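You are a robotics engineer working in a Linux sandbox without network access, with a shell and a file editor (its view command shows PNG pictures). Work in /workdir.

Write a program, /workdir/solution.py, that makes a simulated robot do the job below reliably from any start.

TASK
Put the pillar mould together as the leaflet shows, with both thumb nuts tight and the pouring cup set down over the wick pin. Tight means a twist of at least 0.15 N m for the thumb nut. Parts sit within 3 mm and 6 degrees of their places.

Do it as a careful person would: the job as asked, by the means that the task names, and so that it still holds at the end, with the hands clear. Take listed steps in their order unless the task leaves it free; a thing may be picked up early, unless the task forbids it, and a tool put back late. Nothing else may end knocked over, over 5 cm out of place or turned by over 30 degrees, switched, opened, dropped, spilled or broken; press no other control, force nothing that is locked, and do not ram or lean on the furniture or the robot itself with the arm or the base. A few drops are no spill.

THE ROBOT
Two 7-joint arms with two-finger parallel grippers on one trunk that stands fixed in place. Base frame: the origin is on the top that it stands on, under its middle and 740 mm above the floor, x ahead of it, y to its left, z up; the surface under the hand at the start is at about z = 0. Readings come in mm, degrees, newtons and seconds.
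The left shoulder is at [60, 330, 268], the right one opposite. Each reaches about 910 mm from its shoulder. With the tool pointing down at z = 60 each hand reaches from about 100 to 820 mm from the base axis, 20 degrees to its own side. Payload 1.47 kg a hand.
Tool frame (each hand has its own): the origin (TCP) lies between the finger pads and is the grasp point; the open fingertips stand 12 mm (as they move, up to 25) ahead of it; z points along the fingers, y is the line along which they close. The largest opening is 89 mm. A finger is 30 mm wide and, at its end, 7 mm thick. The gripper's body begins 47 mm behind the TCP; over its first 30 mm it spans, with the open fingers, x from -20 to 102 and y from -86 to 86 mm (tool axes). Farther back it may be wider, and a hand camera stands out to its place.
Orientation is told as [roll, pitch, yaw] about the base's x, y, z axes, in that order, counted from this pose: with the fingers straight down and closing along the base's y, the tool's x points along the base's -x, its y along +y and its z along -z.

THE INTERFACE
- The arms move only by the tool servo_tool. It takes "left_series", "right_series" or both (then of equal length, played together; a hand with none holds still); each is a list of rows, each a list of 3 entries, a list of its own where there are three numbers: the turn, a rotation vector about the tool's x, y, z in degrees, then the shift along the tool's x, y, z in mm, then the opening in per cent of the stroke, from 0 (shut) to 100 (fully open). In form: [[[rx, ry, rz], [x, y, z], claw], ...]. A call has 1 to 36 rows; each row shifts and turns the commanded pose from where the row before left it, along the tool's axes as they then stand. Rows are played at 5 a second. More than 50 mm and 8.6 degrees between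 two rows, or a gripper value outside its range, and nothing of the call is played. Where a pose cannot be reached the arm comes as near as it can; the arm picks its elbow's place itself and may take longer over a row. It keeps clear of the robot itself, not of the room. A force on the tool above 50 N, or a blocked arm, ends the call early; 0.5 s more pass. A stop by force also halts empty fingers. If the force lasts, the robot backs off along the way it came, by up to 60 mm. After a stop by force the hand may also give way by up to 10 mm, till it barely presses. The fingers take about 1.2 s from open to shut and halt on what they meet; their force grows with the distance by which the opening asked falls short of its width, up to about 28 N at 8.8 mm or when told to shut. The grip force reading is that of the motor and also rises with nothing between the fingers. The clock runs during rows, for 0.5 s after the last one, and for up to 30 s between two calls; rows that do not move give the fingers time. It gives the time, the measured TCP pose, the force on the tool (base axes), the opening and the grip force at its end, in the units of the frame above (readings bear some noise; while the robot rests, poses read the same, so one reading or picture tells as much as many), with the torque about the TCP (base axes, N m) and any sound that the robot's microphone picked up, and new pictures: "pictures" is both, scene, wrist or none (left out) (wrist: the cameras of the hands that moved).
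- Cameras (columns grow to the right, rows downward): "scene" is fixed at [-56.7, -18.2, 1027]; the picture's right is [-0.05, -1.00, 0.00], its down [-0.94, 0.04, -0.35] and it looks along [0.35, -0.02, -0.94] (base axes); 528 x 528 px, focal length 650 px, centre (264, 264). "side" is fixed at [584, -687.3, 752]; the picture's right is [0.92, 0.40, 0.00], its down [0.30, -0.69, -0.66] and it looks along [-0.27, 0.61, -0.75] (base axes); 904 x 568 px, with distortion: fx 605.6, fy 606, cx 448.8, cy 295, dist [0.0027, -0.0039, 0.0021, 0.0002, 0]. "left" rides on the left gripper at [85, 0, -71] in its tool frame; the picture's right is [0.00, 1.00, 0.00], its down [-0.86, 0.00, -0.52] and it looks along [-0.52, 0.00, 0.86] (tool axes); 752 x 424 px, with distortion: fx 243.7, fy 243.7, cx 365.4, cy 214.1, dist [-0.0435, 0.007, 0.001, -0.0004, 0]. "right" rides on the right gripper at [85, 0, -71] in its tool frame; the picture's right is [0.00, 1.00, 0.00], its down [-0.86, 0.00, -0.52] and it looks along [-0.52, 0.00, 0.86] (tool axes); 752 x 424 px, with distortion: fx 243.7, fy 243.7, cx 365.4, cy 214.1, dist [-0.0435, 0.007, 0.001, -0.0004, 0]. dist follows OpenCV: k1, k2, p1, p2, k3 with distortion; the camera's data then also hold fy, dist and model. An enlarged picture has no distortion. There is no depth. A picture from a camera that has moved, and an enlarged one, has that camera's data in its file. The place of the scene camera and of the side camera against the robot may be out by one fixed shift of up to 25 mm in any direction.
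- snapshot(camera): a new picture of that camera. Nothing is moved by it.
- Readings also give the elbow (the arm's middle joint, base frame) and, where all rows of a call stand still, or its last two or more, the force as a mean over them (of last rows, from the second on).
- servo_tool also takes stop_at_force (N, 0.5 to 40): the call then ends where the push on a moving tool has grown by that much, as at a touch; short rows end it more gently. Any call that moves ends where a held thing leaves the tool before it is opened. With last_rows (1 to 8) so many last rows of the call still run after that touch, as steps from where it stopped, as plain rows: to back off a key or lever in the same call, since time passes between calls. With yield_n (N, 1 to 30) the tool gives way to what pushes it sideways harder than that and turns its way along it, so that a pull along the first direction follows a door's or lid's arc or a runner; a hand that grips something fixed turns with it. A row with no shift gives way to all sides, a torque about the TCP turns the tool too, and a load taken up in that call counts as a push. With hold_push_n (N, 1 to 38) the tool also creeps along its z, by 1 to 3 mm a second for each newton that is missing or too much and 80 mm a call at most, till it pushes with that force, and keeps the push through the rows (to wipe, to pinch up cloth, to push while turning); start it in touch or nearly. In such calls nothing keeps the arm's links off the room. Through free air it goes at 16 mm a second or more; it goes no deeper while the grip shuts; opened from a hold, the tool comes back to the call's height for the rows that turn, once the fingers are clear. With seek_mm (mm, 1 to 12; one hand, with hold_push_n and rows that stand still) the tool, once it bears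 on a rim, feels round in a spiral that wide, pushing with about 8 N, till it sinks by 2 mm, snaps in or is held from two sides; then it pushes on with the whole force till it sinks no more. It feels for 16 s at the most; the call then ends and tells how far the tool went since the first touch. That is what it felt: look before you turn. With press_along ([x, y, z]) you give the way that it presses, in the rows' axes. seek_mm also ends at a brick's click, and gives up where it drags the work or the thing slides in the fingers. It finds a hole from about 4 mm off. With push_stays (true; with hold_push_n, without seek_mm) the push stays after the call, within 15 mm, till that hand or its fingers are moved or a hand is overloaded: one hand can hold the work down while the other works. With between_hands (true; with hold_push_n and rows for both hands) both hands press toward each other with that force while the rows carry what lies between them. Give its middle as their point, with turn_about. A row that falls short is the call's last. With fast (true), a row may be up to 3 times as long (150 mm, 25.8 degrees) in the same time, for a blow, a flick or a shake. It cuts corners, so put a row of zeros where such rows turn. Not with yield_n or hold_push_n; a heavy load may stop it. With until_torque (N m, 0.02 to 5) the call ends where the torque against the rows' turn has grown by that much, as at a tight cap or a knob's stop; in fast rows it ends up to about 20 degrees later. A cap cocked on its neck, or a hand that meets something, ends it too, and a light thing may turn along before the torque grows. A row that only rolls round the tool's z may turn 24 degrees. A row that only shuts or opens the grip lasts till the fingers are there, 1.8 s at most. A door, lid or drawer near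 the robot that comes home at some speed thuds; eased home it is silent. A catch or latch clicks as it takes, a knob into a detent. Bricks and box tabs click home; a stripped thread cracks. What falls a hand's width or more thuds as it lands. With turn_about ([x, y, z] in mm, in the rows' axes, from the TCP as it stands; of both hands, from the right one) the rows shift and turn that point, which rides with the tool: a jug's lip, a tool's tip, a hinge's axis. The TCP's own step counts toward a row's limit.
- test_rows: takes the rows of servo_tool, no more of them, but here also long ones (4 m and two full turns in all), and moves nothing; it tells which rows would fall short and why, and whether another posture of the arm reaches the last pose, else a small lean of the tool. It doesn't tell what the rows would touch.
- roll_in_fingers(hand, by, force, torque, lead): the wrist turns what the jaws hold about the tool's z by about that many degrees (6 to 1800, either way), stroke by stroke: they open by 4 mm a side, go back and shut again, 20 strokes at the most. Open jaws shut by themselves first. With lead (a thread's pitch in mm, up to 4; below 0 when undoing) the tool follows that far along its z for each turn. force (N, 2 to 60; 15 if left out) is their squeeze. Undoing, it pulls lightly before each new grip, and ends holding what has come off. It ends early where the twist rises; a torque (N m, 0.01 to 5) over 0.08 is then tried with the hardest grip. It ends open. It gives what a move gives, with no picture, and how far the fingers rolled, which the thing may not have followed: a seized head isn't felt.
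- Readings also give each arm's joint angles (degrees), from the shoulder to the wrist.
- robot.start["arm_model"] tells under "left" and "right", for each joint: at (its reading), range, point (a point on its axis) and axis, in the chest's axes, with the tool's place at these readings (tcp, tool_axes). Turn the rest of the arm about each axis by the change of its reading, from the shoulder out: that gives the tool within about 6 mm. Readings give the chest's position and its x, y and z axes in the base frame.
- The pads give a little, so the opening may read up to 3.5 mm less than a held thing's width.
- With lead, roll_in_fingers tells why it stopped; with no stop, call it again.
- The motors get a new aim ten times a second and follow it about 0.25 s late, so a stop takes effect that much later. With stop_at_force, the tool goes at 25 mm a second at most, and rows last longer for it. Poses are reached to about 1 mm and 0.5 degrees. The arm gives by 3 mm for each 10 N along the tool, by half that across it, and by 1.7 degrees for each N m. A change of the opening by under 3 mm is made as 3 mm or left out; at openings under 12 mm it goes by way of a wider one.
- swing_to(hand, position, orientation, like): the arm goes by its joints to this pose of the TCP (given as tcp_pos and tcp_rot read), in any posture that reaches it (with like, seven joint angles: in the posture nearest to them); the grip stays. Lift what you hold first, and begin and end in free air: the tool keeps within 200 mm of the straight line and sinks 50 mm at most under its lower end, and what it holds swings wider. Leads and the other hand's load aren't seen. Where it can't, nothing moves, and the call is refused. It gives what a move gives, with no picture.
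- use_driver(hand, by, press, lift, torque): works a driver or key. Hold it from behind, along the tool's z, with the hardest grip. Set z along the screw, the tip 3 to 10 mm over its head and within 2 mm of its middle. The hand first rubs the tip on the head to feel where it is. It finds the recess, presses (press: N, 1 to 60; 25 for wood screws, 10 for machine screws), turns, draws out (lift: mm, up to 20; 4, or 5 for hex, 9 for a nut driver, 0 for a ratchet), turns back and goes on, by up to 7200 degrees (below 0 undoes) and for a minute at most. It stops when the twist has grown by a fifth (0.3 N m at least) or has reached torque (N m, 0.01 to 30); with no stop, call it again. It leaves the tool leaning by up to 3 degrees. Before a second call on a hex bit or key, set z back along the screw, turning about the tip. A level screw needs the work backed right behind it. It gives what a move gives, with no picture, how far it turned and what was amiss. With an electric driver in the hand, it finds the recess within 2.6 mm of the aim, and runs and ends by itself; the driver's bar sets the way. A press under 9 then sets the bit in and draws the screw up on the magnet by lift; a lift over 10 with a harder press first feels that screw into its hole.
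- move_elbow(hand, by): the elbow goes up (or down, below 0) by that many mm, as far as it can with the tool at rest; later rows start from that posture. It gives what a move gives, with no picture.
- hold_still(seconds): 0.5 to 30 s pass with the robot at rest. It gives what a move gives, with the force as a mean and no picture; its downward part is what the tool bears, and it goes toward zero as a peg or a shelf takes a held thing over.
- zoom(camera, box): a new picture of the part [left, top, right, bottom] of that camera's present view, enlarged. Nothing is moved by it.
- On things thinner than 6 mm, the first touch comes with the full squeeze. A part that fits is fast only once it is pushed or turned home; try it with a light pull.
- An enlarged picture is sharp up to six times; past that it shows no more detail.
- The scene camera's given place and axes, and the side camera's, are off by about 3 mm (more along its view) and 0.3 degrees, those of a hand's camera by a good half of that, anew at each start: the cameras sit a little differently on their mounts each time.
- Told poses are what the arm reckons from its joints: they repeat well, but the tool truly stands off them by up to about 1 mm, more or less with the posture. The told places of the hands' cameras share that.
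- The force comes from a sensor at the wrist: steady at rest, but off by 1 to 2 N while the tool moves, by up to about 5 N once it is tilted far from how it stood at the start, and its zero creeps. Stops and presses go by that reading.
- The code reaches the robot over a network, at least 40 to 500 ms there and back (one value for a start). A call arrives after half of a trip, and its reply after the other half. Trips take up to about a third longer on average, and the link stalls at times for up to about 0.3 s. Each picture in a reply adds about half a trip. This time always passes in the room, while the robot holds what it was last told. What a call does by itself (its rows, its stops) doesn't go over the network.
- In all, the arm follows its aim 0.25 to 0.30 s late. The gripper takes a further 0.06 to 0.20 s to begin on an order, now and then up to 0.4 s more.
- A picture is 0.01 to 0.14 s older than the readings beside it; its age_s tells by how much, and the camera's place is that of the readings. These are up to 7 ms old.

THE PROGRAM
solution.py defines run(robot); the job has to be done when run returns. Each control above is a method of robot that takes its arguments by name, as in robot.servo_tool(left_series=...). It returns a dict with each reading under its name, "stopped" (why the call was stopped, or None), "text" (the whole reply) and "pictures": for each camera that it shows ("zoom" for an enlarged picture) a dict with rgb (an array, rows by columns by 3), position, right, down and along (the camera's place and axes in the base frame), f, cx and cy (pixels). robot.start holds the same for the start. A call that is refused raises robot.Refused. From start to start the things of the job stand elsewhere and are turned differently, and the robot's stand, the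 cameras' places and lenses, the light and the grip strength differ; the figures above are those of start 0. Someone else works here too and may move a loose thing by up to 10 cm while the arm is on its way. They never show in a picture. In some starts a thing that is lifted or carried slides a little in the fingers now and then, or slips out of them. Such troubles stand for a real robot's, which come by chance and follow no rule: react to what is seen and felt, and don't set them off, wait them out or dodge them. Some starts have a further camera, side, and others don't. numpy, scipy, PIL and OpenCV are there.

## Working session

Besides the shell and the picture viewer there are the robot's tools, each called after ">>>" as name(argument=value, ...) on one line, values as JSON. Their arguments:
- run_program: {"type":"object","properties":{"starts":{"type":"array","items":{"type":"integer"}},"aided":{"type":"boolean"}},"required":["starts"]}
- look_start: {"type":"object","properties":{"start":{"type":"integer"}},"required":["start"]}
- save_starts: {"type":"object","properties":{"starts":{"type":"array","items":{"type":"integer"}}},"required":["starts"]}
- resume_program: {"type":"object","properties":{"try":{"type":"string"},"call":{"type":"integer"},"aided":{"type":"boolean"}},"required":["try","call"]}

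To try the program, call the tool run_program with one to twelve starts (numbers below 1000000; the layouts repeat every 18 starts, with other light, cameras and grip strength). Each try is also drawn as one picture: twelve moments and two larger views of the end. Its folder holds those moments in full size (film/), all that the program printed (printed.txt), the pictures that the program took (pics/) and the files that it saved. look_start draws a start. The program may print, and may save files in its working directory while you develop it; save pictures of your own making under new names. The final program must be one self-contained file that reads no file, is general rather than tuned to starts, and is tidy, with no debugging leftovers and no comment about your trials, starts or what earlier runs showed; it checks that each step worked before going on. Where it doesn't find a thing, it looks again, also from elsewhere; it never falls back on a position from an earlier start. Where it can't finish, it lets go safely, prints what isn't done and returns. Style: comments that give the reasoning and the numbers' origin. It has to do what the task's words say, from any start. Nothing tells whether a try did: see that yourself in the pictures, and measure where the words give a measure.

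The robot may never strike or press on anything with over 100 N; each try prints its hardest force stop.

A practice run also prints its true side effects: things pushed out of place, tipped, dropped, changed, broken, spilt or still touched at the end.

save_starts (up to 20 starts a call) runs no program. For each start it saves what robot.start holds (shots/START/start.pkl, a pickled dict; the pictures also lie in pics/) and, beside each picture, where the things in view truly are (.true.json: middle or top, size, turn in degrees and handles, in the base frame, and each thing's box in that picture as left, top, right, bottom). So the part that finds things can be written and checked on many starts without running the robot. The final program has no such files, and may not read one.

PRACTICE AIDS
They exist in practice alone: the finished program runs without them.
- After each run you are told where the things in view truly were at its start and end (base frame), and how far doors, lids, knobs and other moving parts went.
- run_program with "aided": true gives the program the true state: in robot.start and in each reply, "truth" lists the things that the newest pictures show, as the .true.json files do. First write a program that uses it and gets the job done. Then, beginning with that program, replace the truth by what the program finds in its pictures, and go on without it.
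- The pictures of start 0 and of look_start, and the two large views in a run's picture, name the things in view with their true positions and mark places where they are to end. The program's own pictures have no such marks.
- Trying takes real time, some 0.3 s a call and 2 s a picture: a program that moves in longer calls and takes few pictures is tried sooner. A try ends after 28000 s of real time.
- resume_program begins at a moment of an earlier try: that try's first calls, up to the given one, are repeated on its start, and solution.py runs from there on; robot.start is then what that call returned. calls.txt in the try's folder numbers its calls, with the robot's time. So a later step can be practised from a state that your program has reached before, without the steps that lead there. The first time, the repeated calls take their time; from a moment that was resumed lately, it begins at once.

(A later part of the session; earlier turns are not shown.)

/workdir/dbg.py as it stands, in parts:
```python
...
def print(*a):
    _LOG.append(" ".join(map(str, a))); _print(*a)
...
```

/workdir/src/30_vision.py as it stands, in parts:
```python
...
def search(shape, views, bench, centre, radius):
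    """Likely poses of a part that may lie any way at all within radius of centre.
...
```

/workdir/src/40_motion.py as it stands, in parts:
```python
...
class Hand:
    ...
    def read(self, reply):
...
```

```bash
cd /workdir && ./L 36_45 | sed -n 170,290p | cut -c1-190; ls runs/36_45* -d; ls runs | tail -8
```

```text
   fit60 sight_base<inspect mould base (362.86,30.35,69.50) yaw -89.92 tilt 0.00 share 0.90 moved (0.0,0.1,0.0) (-0.0,0.0,0.0)
   fit61 inspect<fit_part clamp collar (362.72,29.98,70.22) yaw 90.00 tilt 0.38 share 0.68 moved (-0.1,-0.4,-0.8) (0.3,-0.2,-0.1)
   fit62 review<confirm top plate (402.85,-189.96,21.35) yaw 89.96 tilt 0.20 share 0.98 moved (-0.4,0.1,-0.3) (-0.1,-0.2,-0.0)
#243 test_rows every row is in reach
#244 t395 set_opening<pick R (402.4,-190.1,192.1) (-0.2,0.0,90.0) F(-0.3,0.0,0.4) Tz0.0 w56.0
#245 t401 feel<pick R (402.6,-190.1,61.9) (-0.1,0.1,90.0) F(-0.4,-0.1,0.1) Tz0.0 w56.0 stop=4
   fit63 review<confirm top plate (403.08,-190.00,20.85) yaw 90.11 tilt 0.66 share 0.90 moved (0.2,-0.0,-0.5) (0.4,-0.5,0.1)
#248 t403 move<pick R (402.6,-190.0,62.2) (-0.2,0.0,90.0) F(-0.3,-0.1,0.2) Tz0.0 w56.0
#249 t404 feel<pick R (403.1,-190.6,60.7) (-0.2,0.0,89.9) F(-0.3,0.0,0.2) Tz-0.01 w56.0 stop=4
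#250 t406 feel<pick R (402.6,-190.6,41.2) (-0.2,0.0,89.9) F(-0.3,-0.1,0.1) Tz0.0 w56.0 stop=4
#251 t408 set_opening<pick R (403.2,-190.0,41.1) (-0.2,0.0,90.0) F(-0.1,-0.1,0.5) Tz-0.01 w46.0
#252 t410 feel<pick R (402.5,-189.5,71.0) (-0.1,0.1,90.0) F(-0.2,-0.2,-0.1) Tz-0.01 w46.0 stop=15
#253 t412 move<rise R (402.7,-190.5,193.7) (-0.2,0.0,89.9) F(-0.2,-0.1,0.2) Tz-0.01 w30.0 STOP  the held thing left the tool; the commanded pose is now the ['heard: thud']
#254 t414 set_opening<read R (402.5,-190.4,193.3) (-0.1,0.1,90.0) F(-0.4,-0.3,0.2) Tz-0.01 w56.4
Setback while trying to fit the top plate: the top plate has slipped out of the fingers.
#257 t420 set_opening<look_out R (399.6,-219.7,330.0) (0.2,0.0,179.9) F(-0.3,0.0,0.2) Tz0.0 w88.4
#259 t425 set_opening<look_out L (399.7,220.1,329.8) (0.1,0.0,180.0) F(0.2,-0.2,0.2) Tz-0.01 w88.4
   fit64 find_base<recover mould base (362.75,30.69,69.37) yaw -90.07 tilt 0.02 share 0.96 moved (-0.1,0.3,-0.1) (0.0,-0.0,-0.2)
   fit65 review<recognise thumb nut (464.91,-258.59,18.00) yaw -0.01 tilt 0.03 share 0.87 moved (-0.2,0.3,0.2) (-0.0,-0.0,0.0)
   NOTED recognise<survey thumb nut (464.91,-258.59,18.00) yaw -0.01 tilt 0.03 truth [([465.0, -61.0, 16.0], -84.0, 0), ([465.0, -259.0, 16.0], 106.0, 0)]
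   fit66 review<recognise pouring cup (459.61,294.02,25.09) yaw -0.04 tilt 0.13 share 0.97 moved (0.0,-0.1,0.3) (-0.1,0.0,-0.0)
   NOTED recognise<survey pouring cup (459.61,294.02,25.09) yaw -0.04 tilt 0.13 truth [([460.0, 294.0, 25.0], -77.0, 0)]
   fit67 review<recognise thumb nut (465.00,-61.11,16.80) yaw 0.00 tilt 0.07 share 0.92 moved (-0.2,0.2,0.1) (0.1,-0.0,-0.0)
   NOTED recognise<survey thumb nut (465.00,-61.11,16.80) yaw 0.00 tilt 0.07 truth [([465.0, -61.0, 16.0], -84.0, 0), ([465.0, -259.0, 16.0], 106.0, 0)]
   fit68 find_plate<survey top plate (410.19,-192.15,21.22) yaw 91.36 tilt 0.06 share 0.90 moved (0.2,-0.2,4.2) (-0.1,-0.0,-0.6)
   NOTED glimpse<find_plate top plate (410.19,-192.15,21.22) yaw 91.36 tilt 0.06 truth [([410.0, -192.0, 21.0], -89.0, 0)]
   fit69 sight_base<inspect mould base (362.80,30.16,69.50) yaw -90.04 tilt 0.00 share 0.89 moved (0.1,-0.5,0.0) (0.0,-0.0,0.0)
   fit70 inspect<recover clamp collar (362.69,29.71,70.85) yaw 89.93 tilt 0.38 share 0.76 moved (-0.1,-0.4,-0.2) (-0.2,0.3,-0.0)
   fit71 review<confirm top plate (410.48,-192.69,21.33) yaw 91.38 tilt 0.14 share 0.98 moved (0.3,-0.5,0.1) (0.0,0.1,0.0)
#281 test_rows every row is in reach
#282 t452 set_opening<pick R (410.8,-192.6,192.9) (0.1,-0.1,91.4) F(-0.3,0.0,0.3) Tz0.0 w55.5
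#283 t458 feel<pick R (410.9,-193.2,62.1) (0.1,-0.1,91.4) F(-0.3,-0.2,0.5) Tz-0.01 w55.5 stop=4
   fit72 review<confirm top plate (410.44,-192.73,21.14) yaw 91.37 tilt 0.14 share 0.88 moved (-0.0,-0.0,-0.2) (0.1,0.1,-0.0)
#286 t461 move<pick R (411.0,-193.2,62.2) (0.1,-0.1,91.4) F(-0.2,-0.1,0.5) Tz-0.01 w55.5
#287 t462 feel<pick R (411.0,-193.2,62.2) (0.1,-0.1,91.4) F(-0.5,-0.2,0.5) Tz-0.01 w55.5 stop=4
#288 t464 feel<pick R (410.7,-193.5,42.0) (0.1,-0.1,91.4) F(-0.3,0.0,0.4) Tz-0.01 w55.5 stop=4
#289 t466 set_opening<pick R (410.9,-193.4,42.3) (0.1,-0.1,91.4) F(-0.2,0.1,0.5) Tz-0.02 w46.0
#290 t468 feel<pick R (410.6,-193.2,72.3) (0.0,-0.1,91.4) F(-0.2,-0.2,-0.4) Tz-0.01 w46.0 stop=15
#291 t469 move<rise R (409.9,-193.2,194.3) (0.1,-0.1,91.4) F(0.1,-0.3,0.0) Tz-0.01 w46.0
#292 t470 move<fit_part R (410.3,-192.8,206.4) (6.1,1.6,91.5) F(-0.3,-0.2,0.0) Tz-0.01 w46.0
DROP top plate at [ 408. -182.  205.]
#293 t474 fit_part<work R (408.5,-182.5,205.7) (6.1,1.6,91.5) F(-0.3,0.0,0.4) Tz-0.01 w0.0 ['heard: thud']
#294 t476 set_opening<read R (408.5,-182.5,205.6) (6.1,1.6,91.5) F(-0.2,0.1,0.6) Tz0.0 w55.5
Setback while trying to fit the top plate: the top plate has slipped out of the fingers.
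#297 t482 set_opening<look_out R (400.0,-220.0,330.1) (0.0,0.0,180.0) F(-0.3,0.0,0.3) Tz-0.01 w88.4
   fit73 find_base<recover mould base (362.96,30.60,69.59) yaw -90.07 tilt 0.02 share 0.96 moved (0.2,0.4,0.1) (0.0,-0.0,-0.0)
   fit74 review<recognise thumb nut (465.07,-258.69,17.99) yaw -0.01 tilt 0.05 share 0.83 moved (0.2,-0.1,-0.0) (-0.1,0.0,-0.0)
   fit75 review<recognise thumb nut (464.74,-259.32,17.94) yaw -0.18 tilt 6.87 share 0.87 moved (-0.2,-0.7,-0.1) (-6.1,3.0,-0.0)
   NOTED recognise<survey thumb nut (465.07,-258.69,17.99) yaw -0.01 tilt 0.05 truth [([465.0, -61.0, 16.0], -84.0, 0), ([465.0, -259.0, 16.0], 106.0, 0)]
   fit76 review<recognise pouring cup (459.41,294.11,25.21) yaw -0.05 tilt 0.12 share 0.96 moved (-0.2,0.1,0.1) (-0.1,0.0,-0.0)
   NOTED recognise<survey pouring cup (459.41,294.11,25.21) yaw -0.05 tilt 0.12 truth [([460.0, 294.0, 25.0], -77.0, 0)]
   fit77 review<recognise thumb nut (465.14,-61.17,17.07) yaw 0.02 tilt 0.12 share 0.92 moved (0.1,-0.1,0.3) (0.1,0.0,0.0)
   NOTED recognise<survey thumb nut (465.14,-61.17,17.07) yaw 0.02 tilt 0.12 truth [([465.0, -61.0, 16.0], -84.0, 0), ([465.0, -259.0, 16.0], 106.0, 0)]
   fit78 find_plate<survey top plate (404.59,-187.89,21.52) yaw 87.60 tilt 0.20 share 0.88 moved (0.6,0.1,4.5) (-0.1,0.2,-0.4)
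   NOTED glimpse<find_plate top plate (404.59,-187.89,21.52) yaw 87.60 tilt 0.20 truth [([405.0, -188.0, 21.0], -92.0, 0)]
   fit79 sight_base<inspect mould base (362.88,30.21,69.50) yaw -90.07 tilt 0.00 share 0.88 moved (-0.1,-0.4,0.0) (0.0,-0.0,0.0)
   fit80 inspect<recover clamp collar (362.71,29.78,70.86) yaw 89.89 tilt 0.45 share 0.75 moved (-0.2,-0.4,-0.1) (-0.2,0.4,-0.0)
   fit81 review<confirm top plate (404.57,-188.12,21.41) yaw 87.54 tilt 0.19 share 0.98 moved (-0.0,-0.2,-0.1) (-0.1,-0.2,-0.1)
#320 test_rows every row is in reach
#321 t518 set_opening<pick R (404.4,-187.9,192.9) (0.0,0.0,87.5) F(-0.2,-0.2,0.2) Tz0.0 w55.5
#322 t524 feel<pick R (404.3,-188.3,62.2) (0.0,0.0,87.5) F(-0.1,0.0,0.2) Tz0.01 w55.5 stop=4
   fit82 review<confirm top plate (404.61,-188.18,21.19) yaw 87.57 tilt 0.19 share 0.88 moved (0.0,-0.1,-0.2) (0.1,-0.2,0.0)
#325 t527 move<pick R (404.3,-188.3,62.4) (0.0,0.0,87.5) F(-0.2,-0.2,0.3) Tz0.0 w55.5
#326 t528 feel<pick R (404.4,-188.4,61.3) (0.0,0.0,87.5) F(-0.1,-0.2,0.3) Tz0.0 w55.5 stop=4
#327 t530 feel<pick R (404.7,-188.3,41.5) (0.0,0.0,87.5) F(0.2,-0.6,0.0) Tz0.0 w55.5 stop=4
#328 t531 set_opening<pick R (404.4,-188.2,42.2) (0.0,0.0,87.5) F(-0.1,-0.4,0.9) Tz-0.01 w46.0
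#329 t534 feel<pick R (404.6,-188.3,71.7) (0.1,0.0,87.5) F(-0.4,0.1,0.1) Tz0.0 w46.0 stop=15
#330 t535 move<rise R (403.9,-188.4,193.3) (0.1,0.0,87.5) F(0.1,-0.2,-0.3) Tz-0.01 w46.0
#332 t539 set_opening<read R (406.0,-122.7,197.0) (0.1,0.1,145.3) F(-0.2,0.0,0.4) Tz0.0 w55.5
Setback while trying to fit the top plate: the top plate has slipped out of the fingers.
#335 t545 set_opening<look_out R (399.9,-220.5,330.0) (0.0,0.1,-180.0) F(-0.3,0.0,0.4) Tz0.0 w88.4
   fit83 find_base<recover mould base (362.77,30.65,69.49) yaw -90.05 tilt 0.03 share 0.95 moved (-0.1,0.4,-0.0) (0.0,0.0,0.0)
   fit84 review<recognise thumb nut (464.95,-258.66,18.09) yaw -0.01 tilt 0.04 share 0.88 moved (-0.1,0.0,0.1) (-0.0,0.0,0.0)
   NOTED recognise<survey thumb nut (464.95,-258.66,18.09) yaw -0.01 tilt 0.04 truth [([465.0, -61.0, 16.0], -84.0, 0), ([465.0, -259.0, 16.0], 106.0, 0)]
   fit85 review<recognise pouring cup (459.61,294.03,24.99) yaw -0.08 tilt 0.14 share 0.96 moved (0.2,-0.1,-0.2) (-0.1,0.0,-0.0)
   NOTED recognise<survey pouring cup (459.61,294.03,24.99) yaw -0.08 tilt 0.14 truth [([460.0, 294.0, 25.0], -77.0, 0)]
   fit86 review<recognise thumb nut (464.96,-61.25,17.17) yaw 0.01 tilt 0.11 share 0.93 moved (-0.2,-0.1,0.1) (0.1,-0.0,-0.0)
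   NOTED recognise<survey thumb nut (464.96,-61.25,17.17) yaw 0.01 tilt 0.11 truth [([465.0, -61.0, 16.0], -84.0, 0), ([465.0, -259.0, 16.0], 106.0, 0)]
   fit87 find_plate<survey top plate (407.02,-112.46,17.58) yaw 145.60 tilt 10.19 share 0.89 moved (1.0,-0.5,0.6) (-8.2,6.0,-0.4)
   NOTED glimpse<find_plate top plate (407.02,-112.46,17.58) yaw 145.60 tilt 10.19 truth [([407.0, -112.0, 17.0], -34.0, 11)]
   fit88 sight_base<inspect mould base (362.73,30.14,69.50) yaw -90.07 tilt 0.00 share 0.88 moved (-0.0,-0.5,0.0) (0.0,-0.0,-0.0)
   fit89 inspect<recover clamp collar (362.58,29.72,70.91) yaw 89.91 tilt 0.31 share 0.75 moved (-0.1,-0.4,-0.1) (-0.2,0.3,-0.0)
   fit90 review<confirm top plate (407.72,-112.07,20.39) yaw 145.94 tilt 0.41 share 0.69 moved (0.7,0.4,2.8) (-0.2,0.3,0.3)
   fit91 review<confirm top plate (407.20,-112.59,17.47) yaw 145.52 tilt 11.65 share 0.94 moved (0.2,-0.1,-0.1) (-1.3,0.7,-0.1)
#358 test_rows every row is in reach
#359 t574 set_opening<pick R (410.1,-109.5,193.5) (11.7,-0.3,145.6) F(0.3,0.0,0.6) Tz-0.01 w56.4
#360 t580 feel<pick R (411.6,-105.4,62.4) (11.7,-0.3,145.6) F(0.1,-0.1,0.7) Tz0.0 w56.4 stop=4
   fit92 review<confirm top plate (407.91,-112.72,19.72) yaw 145.55 tilt 0.60 share 0.63 moved (0.7,-0.1,2.3) (-0.2,0.5,0.0)
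   fit93 review<confirm top plate (407.24,-112.60,17.42) yaw 145.51 tilt 11.27 share 0.91 moved (0.0,-0.0,-0.1) (0.3,-0.2,-0.0)
#363 t583 move<pick R (413.0,-106.1,62.5) (11.1,-0.3,145.5) F(0.2,-0.1,0.6) Tz0.0 w56.4
#364 t584 feel<pick R (412.3,-106.0,58.5) (11.2,-0.4,145.6) F(0.2,-0.1,0.6) Tz0.0 w56.4 stop=4
#365 t586 feel<pick R (410.0,-109.7,39.1) (11.2,-0.4,145.5) F(0.1,0.0,0.6) Tz0.01 w56.4 stop=4
#366 t588 set_opening<pick R (410.1,-108.9,39.3) (11.1,-0.3,145.6) F(-0.1,-0.5,0.8) Tz-0.01 w46.0
#367 t590 feel<pick R (410.1,-108.9,69.5) (11.1,-0.3,145.5) F(0.2,-0.2,-0.2) Tz-0.01 w46.0 stop=15
#368 t592 move<rise R (409.8,-109.2,198.8) (11.3,-0.2,145.6) F(0.2,0.1,0.4) Tz0.01 w46.0
#370 test_rows every row is in reach
   fit94 sight_load<sight top plate (363.75,30.18,171.98) yaw -90.38 tilt 0.19 share 0.92 moved (0.2,0.1,-0.1) (0.2,0.1,0.1)
   fit95 sight_base<sight mould base (363.29,30.09,69.50) yaw -90.05 tilt 0.00 share 0.89 moved (0.6,-0.0,-0.0) (-0.0,0.0,0.0)
#374 t598 move<lower R (363.6,30.1,194.3) (0.2,-0.1,-90.3) F(-0.3,-0.1,-0.2) Tz0.01 w46.0
#375 t600 feel<lower R (362.9,29.5,165.5) (0.2,-0.1,-90.3) F(-0.2,0.0,-0.1) Tz0.01 w46.0 stop=4
   fit96 sight_load<sight top plate (363.14,29.58,143.33) yaw -90.36 tilt 0.21 share 0.94 moved (-0.0,0.0,0.0) (0.1,0.0,-0.0)
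   fit97 sight_base<sight mould base (363.01,29.91,69.50) yaw -89.96 tilt 0.00 share 0.83 moved (-0.3,-0.2,-0.0) (-0.0,-0.0,0.1)
#379 t604 feel<home_in R (363.0,29.4,164.3) (0.2,-0.1,-89.8) F(-0.2,-0.3,-0.1) Tz0.01 w46.0 stop=8
#380 t604 feel<home_in R (363.0,29.8,162.2) (0.2,-0.1,-89.8) F(-0.1,0.0,-0.1) Tz0.01 w46.0 stop=8
#381 t606 feel<home_in R (362.9,29.4,160.0) (0.2,-0.1,-89.8) F(-0.4,-0.1,-0.1) Tz0.01 w46.0 stop=8
#382 t606 feel<home_in R (363.0,29.5,157.7) (0.2,-0.1,-90.3) F(-0.4,-0.1,0.0) Tz0.01 w46.0 stop=8
#383 t610 feel<insert R (363.6,30.5,133.4) (0.3,-0.3,-89.8) F(-0.8,-0.7,5.5) Tz0.0 w46.0 stop=8
#384 t612 set_opening<release R (363.4,30.5,133.3) (0.2,-0.3,-89.8) F(-0.1,0.1,0.3) Tz0.0 w55.5
#385 t614 feel<release R (362.5,30.6,160.3) (0.2,-0.3,-89.8) F(-0.1,-0.2,0.2) Tz0.0 w55.5 stop=8
#386 t615 move<rise R (362.5,30.9,192.1) (0.2,-0.3,-89.9) F(-0.1,-0.1,0.1) Tz0.0 w55.5
   fit98 sight_base<inspect mould base (363.23,30.37,69.50) yaw -90.00 tilt 0.00 share 0.95 moved (0.2,0.5,-0.0) (-0.0,0.0,-0.0)
   fit99 inspect<fit_part top plate (363.73,30.73,111.34) yaw -89.94 tilt 0.18 share 0.86 moved (0.5,0.4,0.3) (-0.1,0.2,0.1)
   fit100 review<confirm thumb nut (465.41,-61.49,17.46) yaw 0.01 tilt 0.11 share 0.94 moved (0.5,-0.2,0.3) (0.1,0.1,-0.0)
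#394 test_rows every row is in reach
#395 t628 set_opening<pick R (464.9,-61.4,192.0) (-0.2,0.1,179.9) F(-0.2,0.0,0.3) Tz0.01 w35.6
#396 t634 feel<pick R (465.6,-61.6,60.7) (-0.2,0.1,179.9) F(-0.3,0.1,0.5) Tz0.0 w35.6 stop=4
   fit101 review<confirm thumb nut (465.18,-60.92,15.81) yaw 0.05 tilt 0.22 share 0.92 moved (-0.2,0.6,-1.6) (0.1,0.2,0.0)
#399 t637 move<pick R (465.7,-60.9,59.1) (-0.2,0.1,179.9) F(-0.2,-0.1,0.3) Tz0.0 w35.6
#400 t638 feel<pick R (465.7,-61.1,56.3) (-0.2,0.0,179.9) F(-0.4,0.0,0.4) Tz0.01 w35.6 stop=4
#401 t640 feel<pick R (465.3,-60.8,35.7) (-0.2,0.1,179.9) F(-0.2,0.0,0.3) Tz0.0 w35.6 stop=4
#402 t641 set_opening<pick R (465.4,-60.9,35.8) (-0.2,0.1,179.9) F(-0.2,-0.1,0.4) Tz0.0 w25.6
035_start138
035_start156
036_start41
036_start42
036_start43
036_start44
036_start45
036_start46ls: cannot access 'runs/36_45*': No such file or directory
```

```bash
cd /workdir && ls runs/036_start45 | head -20; grep -n -A6 "^#33[01] " runs/036_start45/log.txt | cut -c1-400 | head -40; for s in 41 42 43 44 45 46; do echo == $s; grep -h -E "DROP|Setback" runs/036_start$s/log.txt | cut -c1-140; done
```

```text
calls.txt
film
film.png
fits.pkl
log.txt
pics
printed.txt
solution.py
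292:#330 t535 move<rise R (403.9,-188.4,193.3) (0.1,0.0,87.5) F(0.1,-0.2,-0.3) Tz-0.01 w46.0
293:#331 t537 swing<swing_along R (406.0,-121.5,197.7) (0.1,0.1,145.5) F(-0.1,-0.3,0.6) Tz0.0 w13.6 q[32, -10, -1, 133, 0, 57, 66] STOP  the held thing left the tool; the commanded pose is now the
294-#332 t539 set_opening<read R (406.0,-122.7,197.0) (0.1,0.1,145.3) F(-0.2,0.0,0.4) Tz0.0 w55.5
295-Setback while trying to fit the top plate: the top plate has slipped out of the fingers.
296-#334 t544 swing<swing_along R (399.9,-220.4,330.3) (0.0,0.1,-179.9) F(-0.3,-0.1,0.5) Tz0.0 w55.5 q[18, -24, 0, 123, 0, 80, 18]
297-#335 t545 set_opening<look_out R (399.9,-220.5,330.0) (0.0,0.1,-180.0) F(-0.3,0.0,0.4) Tz0.0 w88.4
298-#336 t548 swing<swing_along L (399.6,220.3,330.4) (0.1,-0.1,180.0) F(0.2,-0.2,0.3) Tz-0.01 w88.4 q[17, -24, 1, 123, 0, 81, 18]
299-   fit83 find_base<recover mould base (362.77,30.65,69.49) yaw -90.05 tilt 0.03 share 0.95 moved (-0.1,0.4,-0.0) (0.0,0.0,0.0)
== 41
DROP mould half at [322.  65. 261.]
Setback while trying to fit the first mould half: the first mould half is not on its seat.
== 42
DROP mould half at [ 368. -139.  261.]
Setback while trying to fit the first mould half: the first mould half is not on its seat.
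== 43
DROP thumb nut at [ 404. -359.  208.]
Setback while trying to fit the first thumb nut: the thumb nut has slipped out of the fingers.
Setback while trying to fit the second thumb nut: the right arm finds no way to a pose.
== 44
DROP wick pin at [361. 172. 295.]
Setback while trying to fit the wick pin: the wick pin has slipped out of the fingers.
DROP mould half at [211.  62. 261.]
Setback while trying to fit the second mould half: the mould half has slipped out of the fingers.
Setback while trying to fit the clamp collar: the clamp collar has slipped out of the fingers.
DROP pouring cup at [300. 164. 219.]
Setback while trying to fit the pouring cup: the pouring cup has slipped out of the fingers.
== 45
Setback while trying to fit the second mould half: the mould half has slipped out of the fingers.
Setback while trying to fit the top plate: the top plate has slipped out of the fingers.
DROP top plate at [ 408. -182.  205.]
Setback while trying to fit the top plate: the top plate has slipped out of the fingers.
Setback while trying to fit the top plate: the top plate has slipped out of the fingers.
== 46
DROP mould half at [257. 141. 261.]
Setback while trying to fit the first mould half: the mould half has slipped out of the fingers.
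DROP clamp collar at [ 328. -107.  204.]
Setback while trying to fit the clamp collar: the clamp collar has slipped out of the fingers.
DROP thumb nut at [365.  86. 208.]
Setback while trying to fit the second thumb nut: the second thumb nut is not on its seat.
Setback while trying to fit the second thumb nut: the left arm finds no way to a pose.
DROP pouring cup at [373. 167. 219.]
Setback while trying to fit the pouring cup: the pouring cup has slipped out of the fingers.
```

```bash
cd /workdir && cat src/40_motion.py src/60_rig.py; ls; cat D build.sh
```

```text
# ----------------------------------------------------------------------------------------
# Arms and hands
# ----------------------------------------------------------------------------------------

class Arm:
    """An arm's kinematics, from the model that the robot gives of it."""

    # A wall may stand 200 mm beside a shoulder (y = 330); the elbow's housing is 115 mm thick.
    ELBOW_SPREAD = 400.0
    JOINT_MARGIN = 8.0

    def __init__(self, model, chest):
        self.at, self.range = np.array(model["at"]), np.array(model["range"])
        self.points = apply(chest, model["point"])
        self.axes = unit(np.array(model["axis"]) @ chest[:3, :3].T)
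        self.tool = chest @ from_axes(model["tcp"], *model["tool_axes"])
        self.shoulder = self.points[0]

    def forward(self, joints):
        """The tool's pose, and a point on each joint's axis and that axis."""
        pose, points, axes = np.eye(4), [], []
        for point, axis, angle in zip(self.points, self.axes, joints - self.at):
            points.append(pose[:3, :3] @ point + pose[:3, 3])
            axes.append(pose[:3, :3] @ axis)
            step = turn(axis, angle)
            step[:3, 3] = point - step[:3, :3] @ point
            pose = pose @ step
        return pose @ self.tool, np.array(points), np.array(axes)

    def solve(self, tool, seed, fixed=()):
        """The joints that reach the pose with the least change from seed, as rows do; or None."""
        joints, lever = np.array(seed, float), 300.0  # mm that count as much as one radian
        for _ in range(25):
            pose, points, axes = self.forward(joints)
            twist = cv2.Rodrigues(tool[:3, :3] @ pose[:3, :3].T)[0].ravel()
            error = np.r_[place(tool) - place(pose), lever * twist]
            if np.linalg.norm(error) < 0.5:
                return joints
            jacobian = np.r_[np.cross(axes, place(pose) - points).T, lever * axes.T]
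            jacobian[:, list(fixed)] = 0
            step = np.degrees(jacobian.T @ np.linalg.solve(jacobian @ jacobian.T + 100 * np.eye(6),
                                                           error))
            joints += step * min(1, 30 / abs(step).max())
        return None

    def follow(self, joints, goal):
        """The joints after a straight move to goal; None if the arm may not go that way."""
        for tool in straight(self.forward(joints)[0], goal, 40, 15):
            joints = self.solve(tool, joints)
            if joints is None or not self.allows(joints):
                return None
        return joints

    def slack(self, joints):
        """Degrees left to the nearest joint's end."""
        return np.minimum(joints - self.range[:, 0], self.range[:, 1] - joints).min()

    def allows(self, joints):
        spheres = self.spheres(joints)
        # The forearm's corner is 30 mm slimmer than the elbow.
        spread = max(abs(spheres[3, 1]), abs(spheres[4, 1]) - 30)
        # A wrist that is turned over would have to swing wide to get anywhere else, and an
        # upper arm that lies back level folds the gripper into the shoulder.
        return (self.slack(joints) > self.JOINT_MARGIN and spread < self.ELBOW_SPREAD
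                and abs(joints[4]) < 115 and joints[1] > -85)

    def spheres(self, joints):
        """The links as rows of (x, y, z, radius): shoulder to elbow (3), corner (4) to flange."""
        tool, points, axes = self.forward(joints)
        corner = points[4] + axes[4] * ((points[3] - points[4]) @ axes[4])
        centres = np.vstack([np.linspace(points[0], points[3], 4),
                             np.linspace(corner, points[4], 5),
                             apply(tool, [(0, 0, -320), (0, 0, -250), (0, 0, -180)])])
        # Radii from pictures of the arm. The first two include the margin that the robot
        # keeps between one arm and the other.
        return np.c_[centres, [132, 115, 85, 100, 75, 60, 60, 70, 75, 62, 62, 55]]

    def postures(self, tool):
        """Postures for a pose: with the elbow straight up first, then swung to the sides."""
        flange = apply(tool, (0, 0, -260)) - self.shoulder
        if np.linalg.norm(flange) > 720:  # upper arm 298, forearm 351, wrist 76
            return
        bearing = heading(flange) * np.sign(self.axes[0, 2])
        upright = tool[2, 2] < -0.95
        for swivel in (0, 15, -15, 35, -35):
            for wrist in [(0, 60)] if upright else [(0, 60), (80, 60), (-80, 60), (0, -40)]:
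                joints = self.solve(tool, [bearing, -10, swivel, 120, *wrist, 0], fixed=[2])
                if joints is not None:
                    joints[[0, 4, 6]] = wrap(joints[[0, 4, 6]])
                    if self.allows(joints):
                        yield joints


def straight(start, goal, step, angle):
    """Poses along the straight line to goal, at most step mm and angle degrees apart."""
    way, twist = place(goal) - place(start), rotation_vector(inverse(start) @ goal)
    count = max(1, math.ceil(max(np.linalg.norm(way) / step, np.linalg.norm(twist) / angle)))
    return [shift(way * k / count) @ start @ turn(twist, k / count) for k in range(1, count + 1)]


class Hand:
    """One arm with its gripper and camera: its newest readings and its simple moves."""

    def __init__(self, robot, name):
        start = robot.start
        self.robot, self.name, self.side = robot, name, 1 if name == "left" else -1
        self.arm = Arm(start["arm_model"][name],
                       from_axes(start["chest position"], *start["chest axes"]))
        self.load = None       # what it holds: a Load
        self.lost_at = None    # where it was when it last lost a load
        self.read(start)
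        self.aim = self.pose   # the commanded pose, from which rows count
        self.claw = 100.0
        self.shunned = []      # poses at which it has failed
        self.camera = Camera(name)
        self.lens = View(start["pictures"][name], self.camera)
        self.mount = inverse(self.pose) @ self.lens.told

    def own(self, x, y, z, yaw):
        """A pose with the fingers down, given for the left hand and mirrored for the right."""
        return pointing_down((x, y * self.side, z), yaw * self.side)

    def read(self, reply):
        def reading(key):
            return np.array(reply[f"{self.name}_{key}"], float)

        roll, pitch, yaw = reading("tcp_rot")
        self.pose = (shift(reading("tcp_pos")) @ turn(Z, yaw) @ turn(Y, pitch) @ turn(X, roll)
                     @ FINGERS_DOWN)
        self.joints, self.width = reading("joint angles"), float(reading("width"))
        self.force = reading("ft_force")
        self.stopped, self.rested = reply["stopped"], False
        # Empty fingers shut further; even on the thin pin they have 4 mm to go.
        if self.load and (self.width < self.load.width - 2.5 or self.told_of_loss()):
            load, self.load, self.aim = self.load, None, self.pose
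            self.lost_at = place(self.pose)
            # Left to themselves, the fingers might shut on a stud or the wick pin.
            self.set_opening(load.grasp.width + PLAY)
            raise Setback(f"the {load.shape.name} has slipped out of the fingers")
        return reply

    def told_of_loss(self):
        """The robot's own word of a loss may come a call after the fingers have shown it."""
        return "left the tool" in str(self.stopped)

    def series(self, poses):
        steps = [inverse(a) @ b for a, b in zip([self.aim, *poses], poses)]
        rows = [[rotation_vector(step).tolist(), place(step).tolist(), self.claw] for step in steps]
        return {f"{self.name}_series": rows}

    def play(self, poses, **options):
        """Go through the poses; False if the touch that was asked for ended the move early."""
        for first in range(0, len(poses), 36):  # the most rows in a call
            batch = poses[first:first + 36]
            reply = self.read(self.robot.servo_tool(**self.series(batch), **options))
            fell_short = "out of reach" in reply["text"]
            self.aim = self.pose if self.stopped or fell_short else batch[-1]
            if fell_short:
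                self.shunned.append(poses[-1])
                raise OutOfReach(f"the {self.name} arm fell short of a pose")
            if self.told_of_loss():
                return self.play(straight(self.aim, poses[-1], 5, 3), **options)
            if self.stopped and "as much as was asked" in self.stopped:
                return False
            if self.stopped:
                raise Setback(f"the {self.name} hand was stopped: {self.stopped}")
        return True

    def shuns(self, tool):
        """Whether the hand has failed at about that pose, or straight above or below it."""
        return any(alike(tool, at_height(pose, tool[2, 3]), 15, 15) for pose in self.shunned)

    def reaches(self, goal):
        """Ask the robot whether a straight move to goal is open to this arm."""
        reply = self.robot.test_rows(**self.series(straight(self.aim, goal, 35, 7)))
        return "every row is in reach" in reply["text"]

    def move(self, goal):
        """A straight move through free air, in rows well within the 50 mm and 8.6 degrees."""
        for _ in range(3):
            self.play(straight(self.aim, goal, 35, 7))
            if alike(self.pose, goal, 2.2, 1.3):  # what friction in the joints may leave
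                return
            self.aim = self.pose  # a push or a roll has moved the commanded pose

    def feel(self, goal, force, step=5.0):
        """A straight, slow move that ends at a touch; True if it got all the way.

        The force reading wavers by 1 to 2 N in motion, so 2 to 4 N is the lightest sure touch.
        """
        return self.play(straight(self.aim, goal, step, 3), stop_at_force=force)

    def home_in(self, goal, point, force):
        """Come down the last few mm to goal so that point (tool frame) is right over its place.

        Friction leaves the joints up to 1 mm short, so each step adds what the one before
        left undone. Returns that correction, for going on downward; None after a touch.
        """
        bias, target = np.eye(4), apply(goal, point)
        for height in (6, 4, 2, 0):
            if not self.feel(bias @ shift(0, 0, height) @ goal, force):
                return None
            miss = 0.8 * (target - apply(self.pose, point))
            twist = 0.8 * rotation_vector(goal @ inverse(self.pose))[2]
            bias = shift(*miss[:2], 0) @ about(target, turn(Z, twist)) @ bias
        return bias

    def swing(self, goal, joints):
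        """Go to the posture by the joints; False if the robot finds no way there."""
        yaw, pitch, roll = Rotation.from_matrix((goal @ FINGERS_DOWN)[:3, :3]).as_euler("ZYX", True)
        try:
            self.read(self.robot.swing_to(hand=self.name, position=place(goal).tolist(),
                                          orientation=[roll, pitch, yaw], like=joints.tolist()))
        except self.robot.Refused:
            return False
        self.aim = self.pose if self.stopped else goal
        if self.told_of_loss():
            return self.swing(goal, joints)
        if self.stopped:
            raise Setback(f"the {self.name} arm was stopped: {self.stopped}")
        return True

    def set_opening(self, width):
        self.claw = min(100.0, 100 * width / STROKE)
        self.play([self.aim])

    def roll(self, by, torque):
        """Screw down what stands between the fingers; True once it takes that torque."""
        self.read(self.robot.roll_in_fingers(hand=self.name, by=by, torque=torque,
                                             lead=THREAD_PITCH))
        self.aim, self.claw = self.pose, 100 * self.width / STROKE
        slipping = re.search(r"strokes slip, at about ([\d.]+)", str(self.stopped))
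        return ("rose to the torque" in str(self.stopped)
                or bool(slipping) and float(slipping[1]) > 0.85 * torque)

    def rest(self, seconds=0.5):
        """The arm creeps on by some tenths of a millimetre after a call; wait that out."""
        if not self.rested:
            self.read(self.robot.hold_still(seconds=seconds))
            self.rested = True

    def view(self, picture):
        """Pictures and TCP readings disagree by about 1 mm; rows go by the readings."""
        tool = told_pose(picture) @ inverse(self.mount)  # its axes have more digits
        tool[:3, 3] = place(self.pose)
        return View({**picture, "position": place(tool @ self.mount)}, self.camera, tool,
                    self.width, self.lens.gain)

    def look_around(self):
        self.rest()
        return self.view(self.robot.snapshot(camera=self.name)["pictures"][self.name])

    def faces(self, point):
        """Whether the point is well within the camera's view."""
        self.lens.told = self.pose @ self.mount
        return self.lens.in_frame(self.lens.project(point), 30)

    def look_at(self, points, margin):
        """An enlarged picture of the points, with margin mm around them."""
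        self.rest()
        self.lens.told = self.pose @ self.mount
        return self.view(enlarge(self.robot, self.lens, points, margin))
# ----------------------------------------------------------------------------------------
# Long moves
# ----------------------------------------------------------------------------------------

# Poses for the left hand (x, y, z, yaw); the right hand's are their mirror images.
PARKING = (440, 400, 400, 180)
# The cameras look toward the robot, then toward each other, then away from the robot.
LOOKOUTS = [(400, 220, 330, 180), (430, 260, 300, 270), (360, 200, 300, 45)]


class Rig:
    """Both hands and the bench before them. One hand works while the other is parked."""

    def __init__(self, robot):
        self.hands = [Hand(robot, "right"), Hand(robot, "left")]
        for hand, other in zip(self.hands, self.hands[::-1]):
            hand.other = other
            hand.parked = next(hand.arm.postures(hand.own(*PARKING)))
        self.bench = Bench(self.hands)

    @staticmethod
    def above(hand, tool):
        return raised(tool, hand.load and hand.load.at(tool))

    def rise(self, hand):
        if not alike(self.above(hand, hand.aim), hand.aim, 5, 1):
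            hand.move(self.above(hand, hand.aim))

    def swing_over(self, hand, tool):
        """Go to the travelling height above tool, in a posture that leads straight down to it."""
        planner, top = Planner(self.bench), self.above(hand, tool)
        self.rise(hand)
        joints, _ = planner.way_down(hand, top, tool, hand.other.joints)
        try:
            if joints is None:
                raise OutOfReach(f"the {hand.name} arm has no posture for a pose")
            if abs(joints - hand.joints).max() < 4:
                hand.move(top)
            elif not self.swing_clear_of_things(planner, hand, top, joints):
                raise OutOfReach(f"the {hand.name} arm finds no way to a pose")
            if not alike(top, tool, 30, 1) and not hand.reaches(tool):
                raise OutOfReach(f"the {hand.name} arm cannot come down there")
        except OutOfReach:
            hand.shunned.append(tool)
            if hand.load:
                hand.shunned.append(hand.load.origin @ hand.load.grasp.pose)
            raise

    @staticmethod
    def swing_clear_of_things(planner, hand, goal, joints):
        """Swing straight to the posture if that way is open, else by a way high up."""
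        def obstacles(route):
            postures = [hand.joints, *(posture for _, posture in route)]
            return sum(not planner.swing_clear(hand, *leg) for leg in zip(postures, postures[1:]))

        def swing_along(route):
            return all(hand.swing(*stop) for stop in route)

        end = (goal, joints)
        if not obstacles([end]) and swing_along([end]):
            return True
        lift = shift(0, 0, 140)  # takes a load above the leaflet
        ends = [(lift @ pose, hand.arm.follow(posture, lift @ pose))
                for pose, posture in ((hand.aim, hand.joints), end)]
        up, down = ([stop] if stop[1] is not None else [] for stop in ends)
        vias = [(via, posture) for via in (hand.own(*LOOKOUTS[0]), hand.own(*PARKING))
                for posture in hand.arm.postures(via)]
        via = min(vias, key=lambda via: obstacles([via, end]))
        routes = [[via, end], [*up, *down, end], [*up, via, *down, end]]
        return any(swing_along(route) for route in sorted(routes, key=obstacles))

    def travel(self, hand, goal):
        if not alike(hand.aim, goal, 0.1, 0.1):
            self.swing_over(hand, goal)
        if not alike(hand.aim, goal, 0.1, 0.1):
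            hand.move(goal)

    def park(self, hand):
        self.travel(hand, hand.own(*PARKING))

    def viewpoints(self, hand, point):
        """Poses from which the hand sees the point from all round, in the order of its wrist.

        The camera looks back past the fingers, toward the tool's -x. So where the hand
        cannot stand right over the point, it backs off along +x.
        """
        planner, found = Planner(self.bench), []
        for yaw in range(0, 360, 20):
            for back in (0, 60, 120):
                tool = pointing_down((*point[:2], 195), yaw) @ shift(back, 0, 0)
                joints, _ = planner.way_down(hand, tool, tool, hand.other.parked)
                if (joints is not None and not hand.shuns(tool)
                        and gripper_gap(tool, STROKE, planner.cloud) > 10):
                    found.append((joints[6], tool))
                    break
        return [tool for _, tool in sorted(found, key=lambda item: item[0])]

    def take_viewpoint(self, hand, point, choose):
        """Go to the viewpoint that choose picks from those left; False if the hand gets to none."""
        for _ in range(4):
            poses = self.viewpoints(hand, point)
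            if poses:
                self.park(hand.other)
                with contextlib.suppress(OutOfReach):
                    self.travel(hand, choose(poses))
                    return True
        return False

    def look_round(self, hand, points, margin):
        """Close views of the points from three sides, as far as the hand gets there."""
        views = []
        for share in (0.15, 0.5, 0.85):
            if (self.take_viewpoint(hand, np.mean(points, axis=0),
                                    lambda poses: poses[int(share * len(poses))])
                    and not any(alike(view.tool, hand.pose, 10, 10) for view in views)):
                views.append(hand.look_at(points, margin))
        return views

    def go_across(self, hand, point, tool):
        """Bring the hand, or else the other, to where it sees the point from well aside of
        tool's camera. Returns the hand that got there."""
        def unsuited(pose):
            return (abs(angle_between(pose[:3, 0], tool[:3, 0] - tool[:3, 2]) - 75)
                    + math.dist(place(pose)[:2], point[:2]) / 3)

        for looker in (hand, hand.other):
            if self.take_viewpoint(looker, point, lambda poses: min(poses, key=unsuited)):
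                return looker
        raise OutOfReach("neither hand gets to a place from which to look")

    def look_across(self, hand, part, tool):
        """A close view of the part that, together with one from tool, gives height and tilt."""
        return self.go_across(hand, part.middle, tool).look_at(part.corners, 15)
D
L
build.sh
chk.py
dbg.py
dev.py
drop.py
e.py
ed.py
exp_base.py
k1.py
m1.pkl
m1.py
m1f.py
m2.py
meas.py
mont.py
o1.txt
o2.txt
pics
runs
shots
shv.py
solution.py
src
src_015
src_028
src_032
start0
t1.py
t10.py
t11.py
t12.py
t13.py
t14.py
t15.py
t16.py
t17.py
t18.py
t19.py
t2.py
t20.py
t21.py
t22.py
t23.py
t3.py
t4.py
t5.py
t6.py
t7.py
t8.py
t9.py
unused.py
v
vt.py
xp1.py
xp2.py
#!/bin/bash
# D '{"top plate":1}' over_mould stop_after : build with forced drops
cd /workdir; sed -i "s/^DROPS = .*/DROPS = $1/; s/^OVER_MOULD = .*/OVER_MOULD = ${2:-0.5}/; s/^STOP_AFTER = .*/STOP_AFTER = ${3:-99}/" drop.py; ./build.sh dbg drop
#!/bin/bash
cd /workdir
python3 - "$@" <<'PY'
import glob,sys
text="\n\n\n".join(open(f).read().strip("\n") for f in sorted(glob.glob("src/*.py")))+"\n"
for extra in sys.argv[1:]: text+=open(extra+".py").read()
open("solution.py","w").write(text); compile(text,"solution.py","exec"); print(len(text.splitlines()),"lines")
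PY
```

```bash
cd /workdir && for d in runs/0[1-3]*_start*; do f=$d/log.txt; [ -f $f ] || continue; python3 - $f <<'PY'
import sys,re
L=open(sys.argv[1]).read().splitlines()
for i,l in enumerate(L):
    if 'slipped out' in l and l.startswith('Setback'):
        prev=[x for x in L[max(0,i-6):i]]
        if any(x.startswith('DROP') for x in prev): continue
        c=[x for x in prev if x.startswith('#')]
        print(sys.argv[1].split('/')[1], re.search(r': the (.*) has',l)[1], '|', c[-2][:110] if len(c)>1 else '')
PY
done; grep -n "def grasps_from_above" -A45 src/50_bench.py | head -120
```

```text
011_start1 mould half | #127 t176 feel<pick R (217.9,246.7,118.8) (0.1,0.0,-167.1) F(0.1,0.5,-0.3) Tz-0.01 w45.9 stop=15
013_start1 thumb nut | #229 t318 move<rise R (494.1,-86.1,197.0) (-0.1,0.0,-59.9) F(-0.1,0.5,-0.1) Tz0.0 w25.7
013_start1 thumb nut | #304 t579 move<rise R (544.3,-252.9,208.3) (0.0,-7.3,-179.9) F(0.2,1.1,0.5) Tz0.02 w25.7
015_start10 clamp collar | #187 t285 feel<pick L (298.9,-222.1,70.3) (0.2,0.0,90.1) F(0.3,-0.2,-1.3) Tz0.0 w56.1 stop=15
015_start2 top plate | #223 t354 move<rise R (352.2,-140.0,193.5) (0.0,-0.2,90.1) F(0.0,0.1,-0.2) Tz-0.01 w46.0
015_start2 top plate | #304 t464 set_opening<pick R (204.1,118.3,33.3) (0.2,0.1,-76.8) F(0.1,0.0,0.7) Tz-0.01 w46.0
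015_start2 pouring cup | #636 t1953 move<rise L (384.0,308.1,201.2) (-0.1,0.1,30.0) F(0.7,1.0,0.2) Tz-0.01 w44.4
015_start6 mould half | #132 t190 move<rise R (246.3,159.2,249.4) (0.0,-0.1,-139.0) F(0.1,-0.4,-1.0) Tz-0.01 w46.1
015_start6 thumb nut | #348 t615 feel<pick R (487.7,-46.9,66.2) (-0.1,-0.1,-60.1) F(0.0,-0.2,0.6) Tz-0.03 w25.7 stop=15
015_start8 clamp collar | #165 t236 feel<pick L (247.3,-219.5,69.0) (0.1,-0.2,89.8) F(-0.3,-0.2,-0.1) Tz-0.01 w56.1 stop=15
015_start9 top plate | #240 t314 feel<pick R (403.1,-190.4,71.4) (0.0,0.1,-90.2) F(-0.1,-0.2,-0.3) Tz-0.01 w46.1 stop=15
016_start0 pouring cup | #592 t1186 feel<pick L (443.5,141.1,72.0) (0.1,0.0,-119.9) F(0.7,0.6,-0.3) Tz-0.03 w26.4 stop=15 STOP  the hel
019_start13 wick pin | #513 t706 swing<swing_clear_of_things L (419.9,24.9,291.5) (0.1,-2.1,69.8) F(-2.3,-1.7,-1.4) Tz0.02 w0.0 q[35,
020_start13 wick pin | #174 t222 move<rise L (383.3,-192.3,220.3) (0.2,-3.8,119.4) F(-0.6,0.1,0.6) Tz-0.01 w0.0 STOP  the held thing 
020_start21 wick pin | #59 t105 move<rise L (412.7,230.9,283.0) (0.0,0.0,120.2) F(0.2,0.4,-0.1) Tz0.0 w0.0 STOP  the held thing left 
021_start24 top plate | #316 t440 feel<pick R (403.3,-339.2,71.5) (0.1,0.0,-90.3) F(0.0,0.0,0.6) Tz0.0 w23.1 stop=15 STOP  the held th
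021_start24 thumb nut | #574 t794 feel<set_down R (308.4,54.6,103.7) (-0.2,-30.0,-119.4) F(-0.4,-0.3,0.0) Tz0.01 w0.0 stop=3 STOP  the
021_start26 mould half | #219 t313 feel<set_down R (213.5,179.6,93.0) (0.0,-44.8,90.1) F(-2.0,0.8,0.6) Tz-0.19 w47.2 stop=3 TOUCH
021_start26 thumb nut | #691 t970 move<rise R (433.7,-14.6,200.8) (-0.2,0.0,135.0) F(0.0,0.3,0.5) Tz0.0 w0.0 STOP  the held thing left
021_start26 thumb nut | #1218 t2066 swing<swing_clear_of_things R (433.5,-13.4,195.6) (-0.1,0.2,125.4) F(-0.3,0.1,0.0) Tz0.02 w0.0 q[3
021_start29 mould half | #271 t454 feel<set_down R (434.4,-314.9,112.1) (0.1,0.1,45.0) F(-1.0,-0.1,2.4) Tz0.0 w0.0 stop=3 STOP  the hel
023_start26 mould half | #247 t363 swing<swing_clear_of_things R (239.0,197.6,223.6) (0.3,39.1,-11.8) F(-1.3,0.6,0.6) Tz0.01 w0.0 q[56,
023_start26 thumb nut | #988 t1530 feel<pick R (413.8,-313.9,66.5) (0.1,0.0,60.2) F(-0.4,0.2,-0.1) Tz0.02 w0.0 stop=15 STOP  the held 
023_start26 thumb nut | #1234 t1953 feel<set_down R (430.1,-318.5,82.5) (-0.1,-45.2,165.0) F(-0.6,-0.7,-1.0) Tz-0.05 w0.0 stop=3 STOP 
023_start27 mould half | #264 t358 swing<swing_clear_of_things R (226.6,174.6,200.6) (-0.1,-29.8,10.7) F(0.5,-0.5,-0.2) Tz0.03 w0.0 q[7
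023_start27 mould half | #313 t421 swing<swing_clear_of_things R (226.9,172.4,199.9) (-0.1,-29.9,11.2) F(0.9,-0.7,0.1) Tz0.07 w11.2 q[7
023_start30 thumb nut | #307 t533 move<rise L (329.9,-248.0,197.4) (0.0,-0.1,-150.1) F(-0.4,0.1,0.3) Tz-0.02 w0.0 STOP  the held thing
024_start103 pouring cup | #395 t839 move<rise R (357.4,198.1,192.6) (-0.1,0.4,-120.1) F(0.3,-0.3,0.9) Tz0.0 w25.6 STOP  the held thing l
024_start107 top plate | #245 t341 move<rise R (353.0,-289.9,193.8) (0.0,0.0,89.9) F(0.4,0.4,0.4) Tz-0.01 w18.7 STOP  the held thing le
024_start107 top plate | #281 t384 feel<pick R (355.4,-291.0,71.0) (-0.1,0.0,88.4) F(0.3,0.6,0.4) Tz0.0 w39.8 stop=15
028_start36 clamp collar | #250 t392 move<rise R (283.9,133.9,192.6) (0.0,-0.1,135.4) F(-0.6,0.1,-0.2) Tz0.01 w0.0 STOP  the held thing l
034_start114 top plate | #208 t309 move<rise R (401.1,-338.7,176.2) (0.0,0.1,-89.8) F(-0.3,0.5,-0.1) Tz0.0 w24.4 STOP  the held thing l
034_start115 pouring cup | #459 t985 move<rise L (368.1,149.9,198.2) (0.0,-0.2,-90.0) F(-0.7,-0.3,-0.4) Tz0.0 w6.0 STOP  the held thing l
034_start118 mould half | #143 t224 feel<set_down L (494.0,386.5,207.4) (0.0,-45.2,-135.3) F(0.4,0.6,-1.2) Tz0.03 w22.9 stop=3 STOP  the
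035_start125 mould half | #165 t292 swing<swing_along R (225.0,58.6,249.8) (-0.1,-0.1,-124.0) F(0.7,0.4,0.1) Tz-0.01 w14.8 q[67, -10, 0,
035_start156 top plate | #211 t360 swing<swing_along R (404.4,-79.2,198.2) (0.0,0.2,140.9) F(-0.9,0.8,-0.3) Tz-0.02 w18.0 q[30, -6, 6, 
036_start44 clamp collar | #351 t643 move<rise L (247.6,-221.0,190.6) (0.0,0.0,89.9) F(-0.4,0.1,-0.7) Tz-0.02 w18.3 STOP  the held thing 
036_start45 mould half | #140 t237 swing<swing_along R (251.2,235.0,237.3) (-0.3,-14.8,-125.8) F(-0.1,0.0,0.6) Tz-0.02 w0.0 q[69, 42, 2
036_start45 top plate | #253 t412 move<rise R (402.7,-190.5,193.7) (-0.2,0.0,89.9) F(-0.2,-0.1,0.2) Tz-0.01 w30.0 STOP  the held thing
036_start45 top plate | #331 t537 swing<swing_along R (406.0,-121.5,197.7) (0.1,0.1,145.5) F(-0.1,-0.3,0.6) Tz0.0 w13.6 q[32, -10, -1,
38:def grasps_from_above(shape):
39-    """The grasps with which an upright part can be put into the mould."""
40-    if shape is HALF:
41-        # By the narrow end, set back so that the 30 mm pads miss the other half.
42-        return [Grasp((0, 17, 58), s * X, -Z, 50) for s in (1, -1)]
43-    if shape is COLLAR:
44-        # Off its middle, since the palm comes down as far as the wick pin's top.
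45-        return [Grasp((x, 0, z), s * Y, -Z, 56, cost) for x in (31, -31) for s in (1, -1)
46-                for z, cost in ((-4, 0), (1, 2), (3.5, 7))]
47-    if shape is PLATE:
48-        return [Grasp((0, 0, z), s * Y, -Z, 46, cost) for s in (1, -1)
49-                for z, cost in ((1, 0), (3.5, 5))]
50-    height, width = {NUT: (2.5, 25.4), CUP: (16, 46), PIN: (PIN_LENGTH - 34, 4)}[shape]
51-    return [Grasp((0, 0, height), spin[:3, 1], -Z, width) for spin in around(30)]
52-
53-
54-def holds(part):
55-    """Where the pads may close on a part: the point, the closing direction, the width and
56-    how far the fingertips may go past the point, the firmest hold first."""
57-    shape = part.shape
58-    if shape is HALF:
59-        return [(*hold, (16, 9, 4, -1)) for hold in [((0, 11, 62), X, 50), ((0, 11, 20), X, 56),
60-                                                     ((17, 11, 60), Y, 22), ((-17, 11, 60), Y, 22)]]
61-    if not shape.is_round:  # by its long sides, or by its faces if it stands on edge
62-        side = shape.high[1]
63-        walls = [((0, y, 4), Y, 5.4, (3, 0.5)) for y in (25.3, -25.3) if shape is COLLAR]
64-        return walls + [hold for x in (0, 30, -30, 55, -55) for hold in [
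65-            ((x, 0, 4), Y, 2 * side, (3, 0.5)),
66-            ((x, side - 8, 4), Z, 8, (8,)), ((x, 8 - side, 4), Z, 8, (8,))]]
67-    level = unit(np.cross(part.pose[2, :3], Z)) if 5 < part.tilt < 175 else X
68-    if shape is PIN:
69-        return [((0, 0, z), level, 4, (15, 6, 0)) for z in (107, 120, 90, 70, 35)]
70-    height, width, depths = {NUT: (9.5, 25.4, (7, 4, 1.5)), CUP: (22, 46, (14, 8, 3))}[shape]
71-    return [((0, 0, height), spin[:3, :3] @ level, width, depths) for spin in around(15)[:12]] + [
72-        (shape.middle, Z, shape.high[2], depths)]
73-
74-
75-def grasps_from_any_side(part):
76-    """Grasps for standing a part up or fetching it out of a tight place."""
77-    grasps = []
78-    for point, closing, width, depths in holds(part):
79-        slant = abs(part.pose[2, :3] @ closing)
80-        for angle, s in itertools.product(range(0, 360, 15), (1, -1)):
81-            approach = turn(closing, angle)[:3, :3] @ (X if abs(closing[2]) > 0.5 else Z)
82-            lean = angle_between(part.pose[:3, :3] @ approach, -Z)
83-            tips = [point + depth * approach for depth in depths]
```

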